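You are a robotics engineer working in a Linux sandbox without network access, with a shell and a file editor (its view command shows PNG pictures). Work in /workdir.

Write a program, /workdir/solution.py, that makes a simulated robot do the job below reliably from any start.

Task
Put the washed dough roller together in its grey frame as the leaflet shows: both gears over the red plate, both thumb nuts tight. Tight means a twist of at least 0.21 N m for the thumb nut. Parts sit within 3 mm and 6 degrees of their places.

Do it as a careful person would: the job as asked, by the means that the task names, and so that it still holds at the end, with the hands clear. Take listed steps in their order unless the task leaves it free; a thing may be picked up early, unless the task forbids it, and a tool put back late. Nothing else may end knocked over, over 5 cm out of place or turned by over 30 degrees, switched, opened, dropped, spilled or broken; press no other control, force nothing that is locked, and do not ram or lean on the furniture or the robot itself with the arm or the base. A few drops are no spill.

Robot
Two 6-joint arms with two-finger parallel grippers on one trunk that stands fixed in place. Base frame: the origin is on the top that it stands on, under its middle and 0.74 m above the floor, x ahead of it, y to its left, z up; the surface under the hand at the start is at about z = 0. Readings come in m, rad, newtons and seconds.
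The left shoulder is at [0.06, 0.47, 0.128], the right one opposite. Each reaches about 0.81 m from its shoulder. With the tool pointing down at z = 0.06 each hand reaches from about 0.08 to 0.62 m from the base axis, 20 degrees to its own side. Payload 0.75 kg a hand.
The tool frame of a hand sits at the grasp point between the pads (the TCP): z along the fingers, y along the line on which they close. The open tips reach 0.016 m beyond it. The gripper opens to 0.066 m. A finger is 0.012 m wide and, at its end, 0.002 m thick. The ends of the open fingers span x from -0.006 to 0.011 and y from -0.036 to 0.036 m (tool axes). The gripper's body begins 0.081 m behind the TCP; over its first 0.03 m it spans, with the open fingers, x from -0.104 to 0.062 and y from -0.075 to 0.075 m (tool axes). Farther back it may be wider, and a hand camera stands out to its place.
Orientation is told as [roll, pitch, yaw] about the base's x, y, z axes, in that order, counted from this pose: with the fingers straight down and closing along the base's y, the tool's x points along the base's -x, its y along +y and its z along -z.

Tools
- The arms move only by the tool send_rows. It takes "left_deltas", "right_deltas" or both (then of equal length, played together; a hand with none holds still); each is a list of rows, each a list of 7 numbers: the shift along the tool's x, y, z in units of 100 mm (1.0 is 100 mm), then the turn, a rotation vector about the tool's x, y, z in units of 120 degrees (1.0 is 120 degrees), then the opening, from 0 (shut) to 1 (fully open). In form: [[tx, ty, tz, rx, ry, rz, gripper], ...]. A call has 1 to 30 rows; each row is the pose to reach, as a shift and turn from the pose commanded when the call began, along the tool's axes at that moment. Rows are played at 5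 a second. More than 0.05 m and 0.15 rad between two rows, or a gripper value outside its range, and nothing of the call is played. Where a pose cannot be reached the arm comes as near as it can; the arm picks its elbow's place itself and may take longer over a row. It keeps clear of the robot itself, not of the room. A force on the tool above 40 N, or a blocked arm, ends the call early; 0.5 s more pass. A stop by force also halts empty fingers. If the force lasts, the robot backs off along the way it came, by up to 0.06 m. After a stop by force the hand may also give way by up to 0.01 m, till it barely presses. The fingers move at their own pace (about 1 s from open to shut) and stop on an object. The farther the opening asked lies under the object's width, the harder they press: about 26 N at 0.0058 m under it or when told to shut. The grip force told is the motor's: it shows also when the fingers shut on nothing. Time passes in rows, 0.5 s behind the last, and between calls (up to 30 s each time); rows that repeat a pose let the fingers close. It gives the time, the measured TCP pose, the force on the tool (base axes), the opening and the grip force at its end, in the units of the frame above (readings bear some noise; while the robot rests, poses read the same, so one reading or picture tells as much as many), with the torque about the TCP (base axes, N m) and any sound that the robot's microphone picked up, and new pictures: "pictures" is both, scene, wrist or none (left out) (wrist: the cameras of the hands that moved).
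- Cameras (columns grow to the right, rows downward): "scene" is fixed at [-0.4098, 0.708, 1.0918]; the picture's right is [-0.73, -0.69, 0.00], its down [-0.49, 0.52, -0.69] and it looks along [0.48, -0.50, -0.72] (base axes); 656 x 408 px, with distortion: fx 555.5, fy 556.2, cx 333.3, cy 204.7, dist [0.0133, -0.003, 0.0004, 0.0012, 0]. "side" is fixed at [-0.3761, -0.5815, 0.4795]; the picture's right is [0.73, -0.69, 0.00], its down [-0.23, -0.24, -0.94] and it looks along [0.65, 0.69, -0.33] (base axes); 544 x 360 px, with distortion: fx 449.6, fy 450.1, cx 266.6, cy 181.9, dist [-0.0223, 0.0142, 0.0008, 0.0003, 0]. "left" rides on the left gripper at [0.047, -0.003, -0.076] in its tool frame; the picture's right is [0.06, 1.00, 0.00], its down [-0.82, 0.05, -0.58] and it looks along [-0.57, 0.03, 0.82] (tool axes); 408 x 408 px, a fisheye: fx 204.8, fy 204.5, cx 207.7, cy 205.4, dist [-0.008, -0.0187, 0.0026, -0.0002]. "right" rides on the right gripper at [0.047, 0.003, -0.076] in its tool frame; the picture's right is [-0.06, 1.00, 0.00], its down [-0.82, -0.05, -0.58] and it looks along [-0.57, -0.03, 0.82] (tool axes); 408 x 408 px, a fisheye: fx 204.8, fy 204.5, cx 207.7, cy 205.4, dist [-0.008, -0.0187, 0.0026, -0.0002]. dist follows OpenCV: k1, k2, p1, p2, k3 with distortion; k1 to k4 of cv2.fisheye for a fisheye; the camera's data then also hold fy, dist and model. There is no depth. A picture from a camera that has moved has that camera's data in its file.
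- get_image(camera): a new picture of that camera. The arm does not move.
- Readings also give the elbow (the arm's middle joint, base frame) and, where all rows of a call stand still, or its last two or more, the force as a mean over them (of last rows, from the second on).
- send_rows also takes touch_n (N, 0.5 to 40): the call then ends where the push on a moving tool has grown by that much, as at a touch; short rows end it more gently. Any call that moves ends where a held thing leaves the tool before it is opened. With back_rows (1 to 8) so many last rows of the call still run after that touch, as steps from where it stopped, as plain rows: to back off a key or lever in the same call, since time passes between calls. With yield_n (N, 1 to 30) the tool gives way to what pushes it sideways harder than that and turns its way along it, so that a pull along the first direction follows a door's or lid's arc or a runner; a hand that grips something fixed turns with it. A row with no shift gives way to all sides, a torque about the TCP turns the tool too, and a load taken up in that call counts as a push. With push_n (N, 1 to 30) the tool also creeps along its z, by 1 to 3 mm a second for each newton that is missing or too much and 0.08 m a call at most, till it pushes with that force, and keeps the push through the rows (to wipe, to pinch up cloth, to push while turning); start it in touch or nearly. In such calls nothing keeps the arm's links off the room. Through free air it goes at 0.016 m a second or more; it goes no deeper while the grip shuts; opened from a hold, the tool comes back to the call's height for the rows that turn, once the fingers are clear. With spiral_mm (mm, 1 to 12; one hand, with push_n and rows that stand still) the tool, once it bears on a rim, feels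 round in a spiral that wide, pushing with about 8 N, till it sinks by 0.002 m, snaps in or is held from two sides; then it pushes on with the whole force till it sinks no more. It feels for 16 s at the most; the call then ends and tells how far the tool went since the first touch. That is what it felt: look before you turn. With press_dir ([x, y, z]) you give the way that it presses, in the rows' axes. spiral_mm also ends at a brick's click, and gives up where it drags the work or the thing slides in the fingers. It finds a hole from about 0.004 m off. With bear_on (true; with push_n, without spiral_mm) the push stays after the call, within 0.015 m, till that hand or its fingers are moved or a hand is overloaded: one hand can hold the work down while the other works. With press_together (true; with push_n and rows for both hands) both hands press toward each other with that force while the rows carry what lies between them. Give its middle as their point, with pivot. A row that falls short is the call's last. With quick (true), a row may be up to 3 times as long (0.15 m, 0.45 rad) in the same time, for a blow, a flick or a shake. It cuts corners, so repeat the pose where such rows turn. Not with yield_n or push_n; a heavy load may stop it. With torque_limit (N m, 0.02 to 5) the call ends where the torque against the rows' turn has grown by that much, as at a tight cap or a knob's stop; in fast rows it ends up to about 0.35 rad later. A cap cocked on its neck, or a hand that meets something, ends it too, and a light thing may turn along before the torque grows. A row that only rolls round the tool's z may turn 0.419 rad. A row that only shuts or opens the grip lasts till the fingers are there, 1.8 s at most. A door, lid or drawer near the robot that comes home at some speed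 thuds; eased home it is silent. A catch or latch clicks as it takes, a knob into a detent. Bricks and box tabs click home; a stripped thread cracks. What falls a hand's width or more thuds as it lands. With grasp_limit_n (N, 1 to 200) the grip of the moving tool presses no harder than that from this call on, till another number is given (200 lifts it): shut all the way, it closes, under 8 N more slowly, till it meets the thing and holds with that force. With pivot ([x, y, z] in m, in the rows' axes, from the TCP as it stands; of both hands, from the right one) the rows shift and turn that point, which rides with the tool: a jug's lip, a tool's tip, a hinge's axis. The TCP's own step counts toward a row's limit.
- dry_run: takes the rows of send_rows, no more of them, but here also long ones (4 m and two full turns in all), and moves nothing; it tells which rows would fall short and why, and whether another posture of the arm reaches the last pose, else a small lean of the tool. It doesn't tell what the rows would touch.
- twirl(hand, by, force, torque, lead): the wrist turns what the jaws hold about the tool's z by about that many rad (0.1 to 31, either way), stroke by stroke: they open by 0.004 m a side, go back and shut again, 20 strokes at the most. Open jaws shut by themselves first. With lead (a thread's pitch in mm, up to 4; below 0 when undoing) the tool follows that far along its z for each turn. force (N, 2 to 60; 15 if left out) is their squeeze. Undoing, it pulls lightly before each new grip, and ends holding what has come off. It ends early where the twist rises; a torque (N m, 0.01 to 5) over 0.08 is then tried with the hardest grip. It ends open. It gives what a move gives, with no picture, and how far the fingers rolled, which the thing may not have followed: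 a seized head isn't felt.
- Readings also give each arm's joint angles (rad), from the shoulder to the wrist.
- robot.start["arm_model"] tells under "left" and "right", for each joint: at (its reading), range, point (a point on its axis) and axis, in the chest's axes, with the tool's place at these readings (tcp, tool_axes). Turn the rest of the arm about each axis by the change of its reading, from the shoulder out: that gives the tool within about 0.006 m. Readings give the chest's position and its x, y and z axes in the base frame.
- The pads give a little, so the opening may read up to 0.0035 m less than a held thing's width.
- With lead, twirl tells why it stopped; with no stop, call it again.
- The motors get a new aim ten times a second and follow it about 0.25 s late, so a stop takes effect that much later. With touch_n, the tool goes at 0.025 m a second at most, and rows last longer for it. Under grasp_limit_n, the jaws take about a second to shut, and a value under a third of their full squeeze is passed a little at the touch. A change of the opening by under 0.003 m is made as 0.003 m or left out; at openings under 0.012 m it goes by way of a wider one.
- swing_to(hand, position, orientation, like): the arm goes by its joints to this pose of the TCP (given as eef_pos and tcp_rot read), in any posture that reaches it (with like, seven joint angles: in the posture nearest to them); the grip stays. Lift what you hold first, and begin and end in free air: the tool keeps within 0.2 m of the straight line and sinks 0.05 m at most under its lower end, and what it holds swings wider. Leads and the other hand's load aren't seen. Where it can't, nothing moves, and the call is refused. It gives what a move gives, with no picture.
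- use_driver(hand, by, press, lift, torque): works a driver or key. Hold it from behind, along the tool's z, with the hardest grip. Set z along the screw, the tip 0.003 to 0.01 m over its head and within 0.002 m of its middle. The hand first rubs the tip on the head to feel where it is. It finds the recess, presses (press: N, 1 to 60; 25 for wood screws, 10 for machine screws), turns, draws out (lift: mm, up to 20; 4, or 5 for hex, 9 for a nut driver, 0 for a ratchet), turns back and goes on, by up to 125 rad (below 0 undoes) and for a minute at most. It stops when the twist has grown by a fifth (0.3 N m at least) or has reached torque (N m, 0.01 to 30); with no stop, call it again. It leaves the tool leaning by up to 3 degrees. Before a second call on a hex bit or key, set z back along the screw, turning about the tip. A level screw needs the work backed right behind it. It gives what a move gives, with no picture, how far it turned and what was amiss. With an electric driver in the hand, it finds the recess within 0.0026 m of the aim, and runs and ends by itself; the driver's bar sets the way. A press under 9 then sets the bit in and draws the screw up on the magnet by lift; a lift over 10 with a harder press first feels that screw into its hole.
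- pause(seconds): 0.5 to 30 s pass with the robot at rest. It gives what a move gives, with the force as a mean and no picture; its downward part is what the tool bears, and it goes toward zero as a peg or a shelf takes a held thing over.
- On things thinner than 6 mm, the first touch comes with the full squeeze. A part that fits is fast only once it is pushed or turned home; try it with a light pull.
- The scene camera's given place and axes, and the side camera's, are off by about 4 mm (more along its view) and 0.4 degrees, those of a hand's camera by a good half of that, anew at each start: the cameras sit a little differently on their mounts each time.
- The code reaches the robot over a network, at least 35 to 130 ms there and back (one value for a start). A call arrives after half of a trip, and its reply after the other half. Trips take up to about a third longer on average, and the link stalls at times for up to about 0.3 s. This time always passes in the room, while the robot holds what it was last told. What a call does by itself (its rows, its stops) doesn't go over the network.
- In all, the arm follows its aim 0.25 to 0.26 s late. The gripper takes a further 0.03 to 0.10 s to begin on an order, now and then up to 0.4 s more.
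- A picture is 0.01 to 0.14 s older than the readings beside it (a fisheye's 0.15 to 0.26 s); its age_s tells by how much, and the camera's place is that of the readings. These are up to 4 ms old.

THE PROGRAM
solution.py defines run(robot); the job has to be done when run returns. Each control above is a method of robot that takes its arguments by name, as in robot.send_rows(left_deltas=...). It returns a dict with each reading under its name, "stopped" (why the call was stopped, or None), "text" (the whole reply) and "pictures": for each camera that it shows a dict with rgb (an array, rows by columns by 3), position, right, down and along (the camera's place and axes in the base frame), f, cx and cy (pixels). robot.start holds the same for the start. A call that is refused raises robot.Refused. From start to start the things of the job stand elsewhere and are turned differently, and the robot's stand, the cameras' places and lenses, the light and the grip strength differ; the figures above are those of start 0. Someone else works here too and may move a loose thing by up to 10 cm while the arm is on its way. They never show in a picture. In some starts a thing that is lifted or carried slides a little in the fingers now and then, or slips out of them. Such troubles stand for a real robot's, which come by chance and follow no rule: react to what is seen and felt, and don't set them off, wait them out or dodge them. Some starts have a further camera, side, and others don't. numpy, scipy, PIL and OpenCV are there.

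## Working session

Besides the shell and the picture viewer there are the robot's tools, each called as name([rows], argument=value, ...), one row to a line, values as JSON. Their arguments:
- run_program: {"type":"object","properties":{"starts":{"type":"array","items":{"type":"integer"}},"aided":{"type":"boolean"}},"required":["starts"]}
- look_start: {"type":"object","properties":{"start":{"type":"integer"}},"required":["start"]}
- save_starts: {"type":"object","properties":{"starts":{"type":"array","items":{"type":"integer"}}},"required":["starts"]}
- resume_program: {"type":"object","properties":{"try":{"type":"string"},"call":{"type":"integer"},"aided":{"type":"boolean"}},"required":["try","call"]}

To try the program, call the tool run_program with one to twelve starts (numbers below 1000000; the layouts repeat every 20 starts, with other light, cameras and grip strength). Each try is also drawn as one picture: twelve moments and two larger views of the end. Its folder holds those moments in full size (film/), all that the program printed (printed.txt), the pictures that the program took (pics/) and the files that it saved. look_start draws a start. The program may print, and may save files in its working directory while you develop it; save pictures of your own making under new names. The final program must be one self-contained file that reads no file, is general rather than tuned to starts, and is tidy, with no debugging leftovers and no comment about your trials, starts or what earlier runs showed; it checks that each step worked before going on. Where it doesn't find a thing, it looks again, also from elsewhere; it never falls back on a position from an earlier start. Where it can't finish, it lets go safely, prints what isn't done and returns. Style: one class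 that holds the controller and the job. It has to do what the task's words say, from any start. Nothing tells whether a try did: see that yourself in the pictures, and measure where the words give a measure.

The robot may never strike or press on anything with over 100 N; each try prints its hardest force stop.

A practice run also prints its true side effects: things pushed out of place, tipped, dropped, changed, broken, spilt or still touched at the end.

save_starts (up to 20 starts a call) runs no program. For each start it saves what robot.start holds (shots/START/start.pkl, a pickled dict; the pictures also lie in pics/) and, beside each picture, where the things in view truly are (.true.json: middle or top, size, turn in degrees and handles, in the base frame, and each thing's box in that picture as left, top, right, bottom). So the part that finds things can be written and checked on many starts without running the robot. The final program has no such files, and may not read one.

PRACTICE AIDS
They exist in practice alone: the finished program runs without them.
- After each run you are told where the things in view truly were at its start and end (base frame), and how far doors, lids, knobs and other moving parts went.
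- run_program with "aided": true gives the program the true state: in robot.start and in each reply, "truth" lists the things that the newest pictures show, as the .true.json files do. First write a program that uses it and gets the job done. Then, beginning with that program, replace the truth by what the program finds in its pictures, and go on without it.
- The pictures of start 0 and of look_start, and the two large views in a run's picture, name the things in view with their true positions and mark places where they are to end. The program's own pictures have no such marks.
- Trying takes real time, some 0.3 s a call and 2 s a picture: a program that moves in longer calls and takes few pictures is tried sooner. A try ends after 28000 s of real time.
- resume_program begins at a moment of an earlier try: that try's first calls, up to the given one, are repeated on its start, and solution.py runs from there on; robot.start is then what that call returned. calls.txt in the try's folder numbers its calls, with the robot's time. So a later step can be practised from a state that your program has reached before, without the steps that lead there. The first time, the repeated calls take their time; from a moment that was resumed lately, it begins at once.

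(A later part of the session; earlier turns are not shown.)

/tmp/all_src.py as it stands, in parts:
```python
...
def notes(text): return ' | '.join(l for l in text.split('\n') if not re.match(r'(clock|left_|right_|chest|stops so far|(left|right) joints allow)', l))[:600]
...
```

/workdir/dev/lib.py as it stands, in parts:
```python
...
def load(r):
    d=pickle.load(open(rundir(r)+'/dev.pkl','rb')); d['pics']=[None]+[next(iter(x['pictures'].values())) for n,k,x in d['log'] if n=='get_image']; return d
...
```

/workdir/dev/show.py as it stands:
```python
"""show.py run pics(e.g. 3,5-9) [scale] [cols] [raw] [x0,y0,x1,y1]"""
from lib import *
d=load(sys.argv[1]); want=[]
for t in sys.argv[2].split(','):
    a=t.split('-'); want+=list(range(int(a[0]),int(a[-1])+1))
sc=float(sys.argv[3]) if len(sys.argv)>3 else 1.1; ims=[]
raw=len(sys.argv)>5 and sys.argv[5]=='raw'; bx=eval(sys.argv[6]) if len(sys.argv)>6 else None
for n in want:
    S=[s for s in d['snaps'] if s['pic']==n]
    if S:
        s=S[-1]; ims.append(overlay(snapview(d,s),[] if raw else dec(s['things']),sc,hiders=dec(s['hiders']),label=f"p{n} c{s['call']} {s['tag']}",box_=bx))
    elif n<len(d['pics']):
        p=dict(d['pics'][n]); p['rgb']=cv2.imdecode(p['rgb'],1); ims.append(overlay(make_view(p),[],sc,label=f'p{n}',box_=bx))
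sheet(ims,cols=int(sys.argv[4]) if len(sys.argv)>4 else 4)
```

View /workdir/v/a.png

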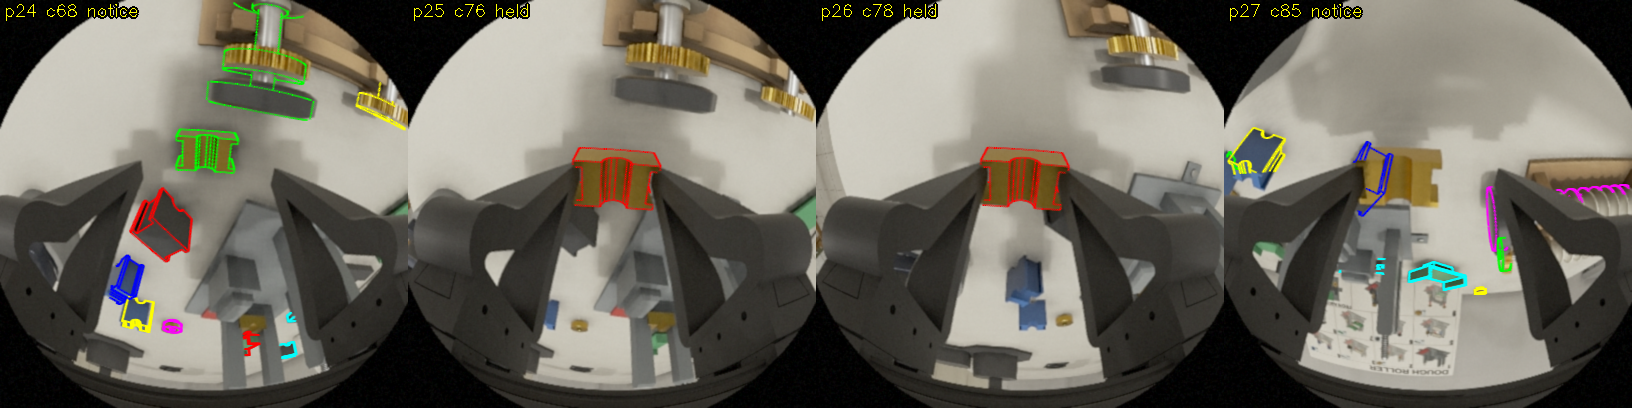

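```bash
cd /workdir && awk '/PLAN plain roller/,/PLAN dough chute/' runs/013_start2/log.txt | grep -v -E 'CHECKPOINT|settle|frame' | cut -c1-150 | head -60; grep -h check runs/013_start{2,5,17}/log.txt | cut -c9-110
```

```text
171 p43 PLAN plain roller left from [ 302.3 360.1 34.9] to [ 0.6 0. ] via None cost 0.0=0.0+0.0+0.0 tilt 0 drop 0.0
175 p44   close look 0.78 [ 0.2 0.2 -1. 0.1 0.4 -0.4] z 33.8
180 p44   gripped 39.2 [ 0.6 0.6 -0.1 -0.1 -0.7 0. ]
182 p45   held 0.76 0.21 0.96 [-0.6 -0. -1.1 -0.2 -0.3 -0. ] w 39.2
182 p45   route short by 8.0 ends [12.2, 11.9] gap 8.5
184 p46   held 0.74 0.24 0.96 [ 0. 0. -0. -0. 0. -0.] w 39.2
186 p47   held 0.75 0.17 0.91 [-0. 0. 0. 0.1 -0. 0. ] w 39.2
191 p47   entered [ 0.4 1.4 -2.8 0.2 0.3 -0.2] entry 6.0
192 p47   pressed 3.0 [-0.2 4. -2.8 0.5 0.3 -0. ]
193 p47   pressed -3.0 [ 0.5 -1.3 -0.4 0.7 0.3 0.2]
194 p47   pressed 3.0 [ 0.4 1.1 0.7 -0.2 0. 0.1]
202 p47   seated [ 0.3 1. 0.4 -0.3 0.1 0.2]
207 p48   check plain roller 0.78 0.0 0.31 0.93 [ 1.1 0.1 -0.4 -0.5 0.7 -0.4]
209 p49   check plain roller 0.75 0.0 0.3 0.92 [ 0.9 0.1 -1. -0.6 0.8 -0.2]
212 p50   check plain roller 0.76 0.53 0.76 0.97 [-0.7 0.2 -2. 0.7 0.1 -0.6]
212 p50 PLAN upper bearing block right from [ 262.4 -249.5 0.2] to [ 65. 0.] via None cost 6.1=0.3+5.8+0.0 tilt 20 drop 0.0
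215 p51   close look 0.54 [ 2.5 -0.7 -0.1 0.3 0.4 1.1] z -0.7
220 p51   gripped 21.8 [ 0.4 -0.4 0.8 0.5 -0.4 0.3]
222 p52   held 0.83 0.97 0.82 [-0.1 0.3 0.2 -0.3 -0.3 -0.3] w 21.8
225 p53   held 0.82 0.97 0.83 [ 0.2 0.2 -0.3 -0.6 0.2 -0.1] w 21.8
228 p53   entered [ -0.3 0.6 -25.9 0.1 -0.2 -0. ] entry 39.0
230 p53   pressed 1.5 [ 0.1 0.2 -5.5 -0.7 0.6 -0.1]
231 p53   pressed 3.5 [-0. 0.2 -5.4 -0.8 0.5 -0.2]
232 p53   pressed -3.5 [-0.3 0.2 -5.5 0.2 0.3 -0.2]
233 p53   pressed 5.0 [-0.2 0.2 -5.5 -1.2 0.7 -0.3]
234 p53   pressed -5.0 [-0.3 -0.1 -5.5 0.3 0.3 -0.2]
234 p53   seated [-0.3 -0.1 -5.5 0.3 0.3 -0.2]
239 p54   check upper bearing block 0.78 0.87 0.78 0.78 [ 0.1 0.1 5.7 -0.2 1.4 0.6]
239 p54 PLAN upper bearing block right from [ 352.9 -187.7 0.1] to [-65. 0.] via (([ 140., 0.]), ([ 0., 0., 1.])) cost 4.1=0.0+0.0+0.0 tilt 0 drop 0.0
241 p55   close look 0.62 [-2. -0.4 0.2 -0.5 0.5 -0.1] z -1.1
246 p55   gripped 21.8 [ 0.1 -0.5 0.6 0.2 -0.2 -0.1]
248 p56   held 0.78 0.97 0.95 [-0.9 0.2 0.1 0.4 -0.5 -0.3] w 21.8
250 p57   held 0.79 0.97 0.95 [ 0.1 -0. -0.1 0.2 0. 0.2] w 21.8
252 p57   set down [-0.6 -0.9 -0.4 -0.3 0. -0.2]
255 p57 PLAN upper bearing block left from [ 140. 0. 0.] to [-65. 0.] via None cost 4.1=0.0+4.1+0.0 tilt 0 drop 0.0
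257 p57   route short by 7.1 ends [30.0, 15.1] gap 15.1
260 p58   close look 0.53 [ 1.1 0.7 0.6 0.3 0.2 0.1] z 0.6
267 p58   gripped 21.6 [ 0. 0.5 -1.1 -0.1 0.1 0.1]
269 p59   held 0.79 0.98 0.91 [-0.2 -0. -0.1 -0.4 -0.7 -0.1] w 21.6
271 p60   held 0.79 0.99 0.91 [-0. 0.1 -0.1 -0.2 -0.2 -0.1] w 21.6
274 p60   entered [ -0.3 0.4 -27.1 0.1 -0.1 -0.1] entry 39.0
276 p60   pressed -1.5 [ 0.5 0.1 -0.7 0.3 0. 0.1]
276 p60   seated [ 0.5 0.1 -0.7 0.3 0. 0.1]
281 p61   check upper bearing block 0.79 0.98 0.79 0.92 [-0.6 -0.1 0.5 0.2 0.2 -0.1]
281 p61 PLAN dough chute right from [ 480.2 -135. 0.2] to [ 0. -53.] via None cost 0.7=0.3+0.4+0.0 tilt 20 drop 0.0
  check lower bearing block 0.74 0.87 0.74 0.89 [-0.8 -0.4 0.5 -0. 0.4 -0.2]
  check lower bearing block 0.72 0.32 0.44 0.69 [ 0.5 -0.5 0.3 -1.1 0.2 0.1]
  check lower bearing block 0.72 0.35 0.47 0.7 [ 0.9 -0. 0.5 0.6 -0.2 -0.6]
  check lower bearing block 0.72 0.53 0.6 0.86 [ 0.7 -0.2 0.2 0. -0.1 -0.2]
  check handwheel roller 0.72 0.0 0.29 0.61 [-0.3 -1.8 -1.3 0.3 -0. -0. ]
  check handwheel roller 0.8 0.14 0.37 0.84 [ 0.7 -0.2 -1.8 -0.2 0.2 -0.4]
  check handwheel roller 0.76 0.21 0.76 0.75 [ 0.5 -0.5 0.1 -0.1 0.1 -0.3]
  check middle bearing block 0.68 0.95 0.68 0.89 [-0.3 0.5 -0.2 -0.2 0.2 0.3]
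  check middle bearing block 0.65 0.73 0.65 0.79 [ 0.5 0.3 -0.1 -0.2 -0.4 -0.4]
  check plain roller 0.78 0.0 0.31 0.93 [ 1.1 0.1 -0.4 -0.5 0.7 -0.4]
  check plain roller 0.75 0.0 0.3 0.92 [ 0.9 0.1 -1. -0.6 0.8 -0.2]
  check plain roller 0.76 0.53 0.76 0.97 [-0.7 0.2 -2. 0.7 0.1 -0.6]
  check upper bearing block 0.78 0.87 0.78 0.78 [ 0.1 0.1 5.7 -0.2 1.4 0.6]
  check upper bearing block 0.79 0.98 0.79 0.92 [-0.6 -0.1 0.5 0.2 0.2 -0.1]
  check dough chute 0.75 0.96 0.75 1.0 [ 0.1 -1. 0.7 -0.9 -0.1 0.7]
  check dough chute 0.78 0.98 0.78 1.0 [ 0.6 0.1 -0.2 0.5 -0.2 0.1]
  check bridge bar 0.78 0.94 0.78 0.55 [-0.4 1.1 2.7 -0.2 -2. 0. ]
  check thumb nut 0.81 0.85 0.81 0.93 [ 0.2 0.1 -0.8 -1.8 -1.3 0.1]
  check lower bearing block 0.7 0.33 0.44 0.69 [ 0.6 -0.1 0.5 -0.7 0.1 0.1]
  check lower bearing block 0.76 0.35 0.49 0.7 [ 0.6 0.6 0.8 0.8 0.5 0.1]
  check lower bearing block 0.71 0.83 0.71 0.86 [-0.2 0.6 0.4 0.5 -0.7 0.4]
  check lower bearing block 0.73 0.67 0.71 0.7 [-0.6 -0.3 0.4 0.3 0.6 0.1]
  check handwheel roller 0.76 0.3 0.76 0.89 [-1.7 0.4 -1.8 -0.2 -0.6 -0.4]
  check middle bearing block 0.62 0.73 0.62 0.77 [ 0.6 -0.2 -0.2 0.4 -0.3 0. ]
  check middle bearing block 0.65 0.8 0.65 0.77 [-0.3 -0.1 -0.3 -0. -0.2 0.1]
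  check plain roller 0.63 0.24 0.63 0.83 [-0.2 0.6 0.3 -0.1 0.1 0. ]
  check upper bearing block 0.79 0.84 0.79 0.7 [ 0.7 0.6 0.6 0.4 -0.3 -0.2]
  check upper bearing block 0.79 0.79 0.79 0.72 [ 0.8 0.3 0.8 -0.3 0. 0.4]
  check dough chute 0.77 0.98 0.77 1.0 [-0.2 0.1 0.3 0.9 -0.2 0. ]
  check dough chute 0.7 0.96 0.7 1.0 [-0.2 -1.2 -0. 0.2 -0.5 -0.1]
  check bridge bar 0.78 0.94 0.78 0.59 [-0.9 0.2 0.7 -0.9 0.1 -0.2]
  check thumb nut 0.82 0.8 0.82 0.94 [ 0. -0.1 -1.5 -0.5 1.3 -0.1]
  check thumb nut 0.77 0.87 0.77 1.0 [-1.5 0.1 2.1 -0.6 1.5 -0.1]
  check lower bearing block 0.72 0.32 0.45 0.68 [ 0.6 -0.3 0.2 -0.2 0.7 -0.5]
  check lower bearing block 0.72 0.36 0.47 0.71 [ 0.8 -0.2 0.3 0.4 0. -0.4]
  check lower bearing block 0.72 0.82 0.72 0.86 [-0.2 -0.2 0.5 -0.5 -0.1 -0.5]
  check lower bearing block 0.67 0.84 0.67 0.89 [-1.4 -0.4 0.6 0.6 1. 0.3]
  check handwheel roller 0.64 0.0 0.26 0.59 [ 0.3 1. -0.8 -0.3 -0.4 -0.8]
  check handwheel roller 0.69 0.18 0.68 0.77 [ 0.7 0.7 2.2 0.1 0.9 -0.3]
  check middle bearing block 0.61 0.68 0.6 0.77 [ 0.7 -0.1 -0.1 0. -0.5 -0.3]
  check middle bearing block 0.63 0.78 0.63 0.77 [ 0.1 0.4 -0.1 -0.1 -0.5 0.1]
  check plain roller 0.68 0.02 0.28 0.93 [ 0. 0.7 0.1 -0.5 1.1 0.1]
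  check plain roller 0.7 0.56 0.7 0.97 [-1.3 0.8 -1.9 0.5 0.2 -0.4]
  check upper bearing block 0.79 0.91 0.79 0.71 [-0.3 -0.1 0.4 0. 0.4 0. ]
  check upper bearing block 0.79 0.84 0.79 0.72 [ 0.6 0.3 0.6 0.2 -0.3 -0.5]
  check dough chute 0.73 0.97 0.73 0.99 [-0.2 0.1 -0.2 -1.1 -0.3 -0.7]
  check dough chute 0.78 0.97 0.78 1.0 [-0.8 0.4 0. 0.6 -0.2 -0.4]
  check bridge bar 0.73 0.96 0.73 0.63 [ 0.4 0.6 0.2 -0.2 -0.2 -0. ]
  check thumb nut 0.79 0.88 0.79 1.0 [ 0. -0.7 0.1 -1.7 -0.9 -0.1]
  check thumb nut 0.8 0.8 0.8 0.95 [-0.2 0.1 -1.7 -0.5 0.7 -0.2]
```

```bash
cd /workdir && for s in 2 5 17; do grep -B6 -E 'seated' runs/013_start$s/log.txt | grep -A4 'pressed -3.0' | cut -c1-110; done; awk '/PLAN plain roller/,/PLAN upper/' runs/013_start5/log.txt | grep -v -E 'CHECKPOINT' | cut -c1-220 | head -30
```

```text
114 p32   pressed -3.0 [-0.7 -0.8 -0.3 0.2 -0. -0.1]
115 p32   pressed 3.0 [-0.8 1.9 -0.2 0.1 0.1 -0. ]
118 p32   settle 3 [ 0.7 0.2 -0.6 -0.3 -0.4 0.4]
118 p32   seated [-0.1 0.7 -0.8 -0.2 -0.3 0.4]
--
--
193 p47   pressed -3.0 [ 0.5 -1.3 -0.4 0.7 0.3 0.2]
194 p47   pressed 3.0 [ 0.4 1.1 0.7 -0.2 0. 0.1]
202 p47   settle 8 [-0.1 1.1 -0.2 -0.1 0.1 0.2]
202 p47   seated [ 0.3 1. 0.4 -0.3 0.1 0.2]
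--
132 p35   pressed -3.0 [ 0.3 -2. -0.2 -0.2 0.2 0. ]
133 p35   pressed 3.0 [ 1.1 0.7 -0.3 -0.6 0.4 -0. ]
141 p35   settle 8 [-0.1 1.1 0.2 -0.1 -0.1 0. ]
141 p35   seated [ 1. 0.4 -0.1 -0.7 0.3 -0. ]
--
106 p32   pressed -3.0 [ 0.1 -1.5 -0.3 0.7 0.1 0.4]
107 p32   pressed 3.0 [-0.5 1.3 -0.3 -0.2 0.1 0.4]
115 p32   settle 8 [ 0.1 1.3 -0. -0.1 0.1 -0. ]
115 p32   seated [-0.4 1.2 -0.3 -0.3 0.2 0.3]
--
--
193 p46   pressed -3.0 [-0.2 -1.3 0.7 0.1 0.1 0.2]
194 p46   pressed 3.0 [-0.6 -0. 0.5 -0.1 0.2 0.2]
195 p46   settle 1 [ 0.2 0. -0.3 -0.2 -0.2 -0. ]
195 p46   seated [-0.4 -0.7 0.2 -0.4 -0. 0.2]
--
191 p44 PLAN plain roller left from [ 246.4 171.5 29.2] to [ 0.6 0. ] via None cost 8.9=1.4+7.5+0.0 tilt 11 drop 0.0
195 p45   close look 0.7 [-3.9 2.9 4.9 0.1 0.5 0.6] z 34.0
201 p45   settle 4 [-0.4 0.4 -1.1 -0.4 -0.2 0.1]
203 p45   gripped 39.0 [-0.9 0.6 -0.9 -0.3 -0.2 0.1]
205 p46   held 0.69 0.46 0.94 [ 0.6 -0.2 -1.3 0.3 0.9 0. ] w 39.0
205 p46   route short by 6.3 ends [10.0, 11.0] gap 9.6
207 p47   held 0.67 0.79 0.94 [ 0. 0.1 -0. -0.1 0.1 0. ] w 39.0
207 p47   frame 0.7 0.33 [ 1. -0.5 0.9 -0. -0.5 -0.1]
209 p48   held 0.7 0.62 0.92 [-0.1 0. 0.1 -0.2 -0.2 -0. ] w 39.0
209 p48   frame 0.71 0.41 [-0.1 -0.6 1.5 -0.1 -0.2 -0.1]
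212 p48   settle 2 [-0.2 0.2 -0.4 -0.1 0.1 -0.1]
213 p48   entered [-0.5 1.1 -2.8 0.7 0.3 -0. ] entry 6.0
214 p48   pressed 3.0 [-0.5 3.8 -3.1 0.8 0.1 -0.1]
215 p48   pressed -3.0 [-0.1 -2. -1.7 0.6 0.2 0.2]
216 p48   pressed 3.0 [-0.5 4. -3.2 0.7 0. -0.1]
217 p48   pressed 4.0 [-0.6 4.1 -3.5 0.5 0.1 0.1]
218 p48   pressed -4.0 [-0.9 -2.5 -0.8 0.7 0.1 0.3]
219 p48   pressed 4.0 [-2.2 -0.1 -1.7 -0.3 -0.1 0. ]
220 p48 STOP send_rows stopped in row 3 (left hand): the force on the tool passed its limit at 40 N (the readings are from after the stop); the commanded pose is now the measured one at [315. -84.8 97.6] w 39.0
220 p48   pressed 5.0 [-2.3 -0.2 -1.7 -0.6 -0.1 -0.2]
222 p48   pressed -5.0 [-0. -2.3 -0.8 0.8 0.3 0.7]
223 p48   pressed 5.0 [-1.1 0.1 0.4 -0.5 -0.1 -0.2]
224 p48   settle 1 [ 0.2 -0.1 -0.2 -0.3 -0.3 -0.1]
224 p48   seated [-0.9 -1.2 0.2 -0.8 -0.4 -0.3]
230 p49   frame 0.69 0.77 [-0.3 -0.1 -0. 0.1 -0.2 0. ]
230 p49   check plain roller 0.63 0.24 0.63 0.83 [-0.2 0.6 0.3 -0.1 0.1 0. ]
230 p49 PLAN upper bearing block right from [ 547.8 -363.9 0.3] to [-65. 0.] via None cost 5.0=0.7+4.3+0.0 tilt 20 drop 0.0
```

```bash
cd /workdir && awk '/PLAN thumb nut/{n++} n>=1' runs/013_start2/log.txt | grep -v -E 'CHECKPOINT|frame' | cut -c1-130 | head -64
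```

```text
356 p73 PLAN thumb nut left from [ 580.9 378.2 0.1] to [-65. -27.] via None cost 1.0=0.0+1.0+0.0 tilt 0 drop 0.0
358 p74   close look 0.81 [-1.4 -0.1 0. 0.1 0.2 0.4] z -3.6
362 p74   settle 2 [-0.5 -0. -0.6 -0. 0.4 0. ]
364 p74   gripped 26.8 [-0.5 -0.5 -1.2 -0.1 0.3 0. ]
366 p75   held 0.79 0.92 0.7 [-0.4 -0. -0.6 0. 1.4 -0.1] w 26.8
368 p76   held 0.78 0.93 0.69 [-0. 0. -0.2 1.1 -0.1 0.1] w 26.8
377 p76   settle 8 [ 0.6 -0.6 0. -0.4 0. -0.1]
378 p76   entered [-0.1 0.3 -7.4 0.1 -0. -0.1] entry 16.0
386 p76   settle 0 [ 0.2 0.6 0.8 0.4 0.2 -0. ]
398 p76   settle 1 [-0. -0.4 0.1 0.5 -0.2 0.1]
404 p76   rise 0.064 h 4.3 w 26.8 q 2.9
409 p76   settle 0 [-0.3 0.8 -0.7 0.9 -0.2 -0.3]
425 p76   settle 1 [-0.4 0.5 -0.3 1. -0.2 -0.4]
453 p76   settle 1 [-0.2 0.1 1. 0.6 -0.5 -0.3]
480 p76   settle 0 [-0.5 -0.2 0.1 0.6 -0.5 -0.3]
490 p76   rise 0.053 h 0.2996367244389212 w 29.0 q -0.55
492 p76   rise 0.135 h 0.2280170000475683 w 29.0 q -0.2
493 p76   rise 0.074 h 0.21608037931567617 w 28.8 q -0.13
494 p76   rise 0.098 h 0.20414375858378403 w 28.8 q -0.08
496 p76   rise 0.134 h 0.13252403419243114 w 26.8 q 0.28
497 p76   rise 0.183 h 0.12058741346053899 w 26.8 q 0.33
498 p76   rise 0.164 h 0.10865079272864685 w 27.0 q 0.4
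499 p76   rise 0.152 h 0.0967141719967547 w 27.0 q 0.46
500 p76   rise 0.211 h 0.08477755126486256 w 27.0 q 0.52
501 p76   rise 0.243 h 0.0728409305329704 w 27.0 q 0.57
502 p76   rise 0.282 h 0.060904309801078256 w 27.2 q 0.62
503 p76   rise 0.342 h 0.0489676890691861 w 27.2 q 0.68
503 p76   screwed 0.342 base 0.066 h 0.0489676890691861 strokes 7 strained 1.0
503 p76   seated [ 0.4 -0. -0.5 -1.1 -1.9 91.7]
509 p77   check thumb nut 0.81 0.85 0.81 0.93 [ 0.2 0.1 -0.8 -1.8 -1.3 0.1]
509 p77 PLAN thumb nut right from [426.5 -32.7 0.1] to [ 65. 27.] via None cost 22.4=0.8+15.6+6.0 tilt 6 drop 0.0
513 p78   close look 0.8 [-1.1 1. -0. -0.1 -0.2 -0. ] z -0.4
517 p78   settle 2 [-0.2 0.1 -1. -0.3 0.2 -0.1]
519 p78   gripped 27.0 [-0.1 0.2 -1.1 -0.2 0.1 -0.1]
521 p79   held 0.82 0.93 0.72 [-2.3 0.1 0.4 0.2 0.1 -0.1] w 27.0
523 p80   held 0.81 0.93 0.71 [-0.1 0.1 0.1 -0. -0.8 0. ] w 27.0
527 p80   settle 3 [ 0.4 0.1 0.6 -0.2 -0.2 -0.1]
528 p80   entered [ 0.2 0.3 -7.8 -0.2 0.3 0.1] entry 16.0
539 p80   settle 3 [ 0. 0.5 -0.8 -0.3 0.5 0.5]
554 p80   settle 4 [-0.8 -0.7 1.7 -0.3 0.9 0.9]
569 p80   settle 4 [ 0. 0.3 -0.1 0.4 0.8 1.9]
572 p80   rise 0.13 h 4.6 w 27.6 q -1.4
574 p80 STOP send_rows stopped in row 7 (right hand): the held thing left the tool; the commanded pose is now the measured one at 
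574 p80 SLIP the part has slipped out of the fingers thumb nut [ 325.8 13.1 142.5]
577 p81 NO PLAN thumb nut 0 [] [5]
614 p99 NO PLAN thumb nut 0 [] [5]
651 p117NO PLAN thumb nut 0 [] [5]
651 p117Traceback (most recent call last):
  File "solution.py", line 1694, in run
    job.run()
    ~~~~~~~^^
  File "solution.py", line 1613, in run
    self.fit_all(kind)
    ~~~~~~~~~~~~^^^^^^
  File "solution.py", line 1605, in fit_all
    raise RuntimeError('no %s was found that a hand can take' % kind.name)
RuntimeError: no thumb nut was found that a hand can take
```

```bash
cd /workdir/dev && cat > t21.py <<'E'
from lib import *
d=load(sys.argv[1]); a,b=int(sys.argv[2]),int(sys.argv[3]); n=sys.argv[4]
for i in range(a,b+1):
    name,k,r=d['log'][i]
    if n+'_eef_pos' in r:
        print(i,name,len(k.get(n+'_deltas',[])),np.array(r[n+'_eef_pos'])*1e3,np.round(r[n+'_joint angles'],3).tolist(),'F',np.array(r[n+'_ft_force']),'T',np.array(r[n+'_torque']),round(r[n+'_gripper_width']*1e3,1),notes(r['text'])[:150])
E
python t21.py 013_start2 564 577 right; python show.py 013_start2 80-81 1.3 2 raw
```

```text
564 send_rows 7 [ 343.5    7.6  165.6] [1.035, 0.658, 0.0, 0.796, 0.0, 1.552, -2.546] F [  7.5  12.5   4.1] T [-0.35  0.12  0.03] 42.0 
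565 send_rows 2 [ 343.9    7.9  165.7] [1.035, 0.658, 0.0, 0.796, -0.002, 1.55, -2.943] F [  8.3  14.3   4.5] T [-0.33  0.28 -0.01] 42.0 
566 send_rows 2 [ 342.7    5.8  169.5] [1.035, 0.658, 0.0, 0.784, -0.002, 1.573, -2.936] F [ -6.7 -13.6  -8. ] T [ 0.39 -0.13  0.02] 42.0 
567 send_rows 2 [ 342.5    5.7  166.6] [1.035, 0.658, 0.0, 0.792, -0.002, 1.566, -2.922] F [-2.8 -5.9 -4.7] T [ 0.37 -0.17  0.04] 42.0 
568 send_rows 2 [ 343.1    5.7  168.1] [1.035, 0.658, 0.0, 0.789, -0.003, 1.569, -2.913] F [ 3.7  6.7  0.7] T [-0.36  0.14 -0.02] 42.0 
569 send_rows 2 [ 343.2    6.4  168.1] [1.035, 0.658, 0.0, 0.789, -0.003, 1.564, -2.913] F [ 4.5  6.9  2. ] T [-0.4   0.13  0.02] 42.0 
570 send_rows 2 [ 343.     5.5  167. ] [1.035, 0.658, 0.0, 0.792, -0.003, 1.567, -2.913] F [ -7.1 -12.8  -9.5] T [ 0.36 -0.17  0.  ] 42.0 
571 send_rows 3 [ 341.4    6.2  167.3] [1.038, 0.658, 0.0, 0.791, -0.002, 1.567, -2.913] F [-10.7 -17.   -6.7] T [ 0.39 -0.08  0.04] 27.2 
572 send_rows 7 [ 340.9   10.6  168.2] [1.042, 0.663, 0.0, 0.78, -0.002, 1.559, -1.433] F [-10.9 -17.4 -12.9] T [ 0.31 -0.24  0.2 ] 27.6 
573 send_rows 7 [ 343.5    8.3  167.3] [1.037, 0.661, 0.0, 0.785, -0.002, 1.56, 0.091] F [-2.8 -4.9 -2.9] T [ 0.37 -0.44 -0.12] 27.6 
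574 send_rows 7 [ 325.2   16.7  166.4] [1.065, 0.661, 0.0, 0.787, 0.023, 1.567, 1.578] F [ 4.2  8.3  3.4] T [-0.11  0.08  0.02] 0.0 stopped in row 7 (right hand): the held thing left the tool; the commanded pose is now the measured one
575 swing_to 0 [ 325.3   16.1  168. ] [1.065, 0.661, 0.0, 0.782, 0.021, 1.573, 1.578] F [  7.5  13.9   5.2] T [-0.29  0.23  0.01] 0.0 
576 send_rows 3 [ 324.    16.9  185.7] [1.065, 0.682, 0.0, 0.686, 0.026, 1.649, 1.578] F [-12.2 -21.9  -8.6] T [ 0.31 -0.23 -0.05] 66.0 
```

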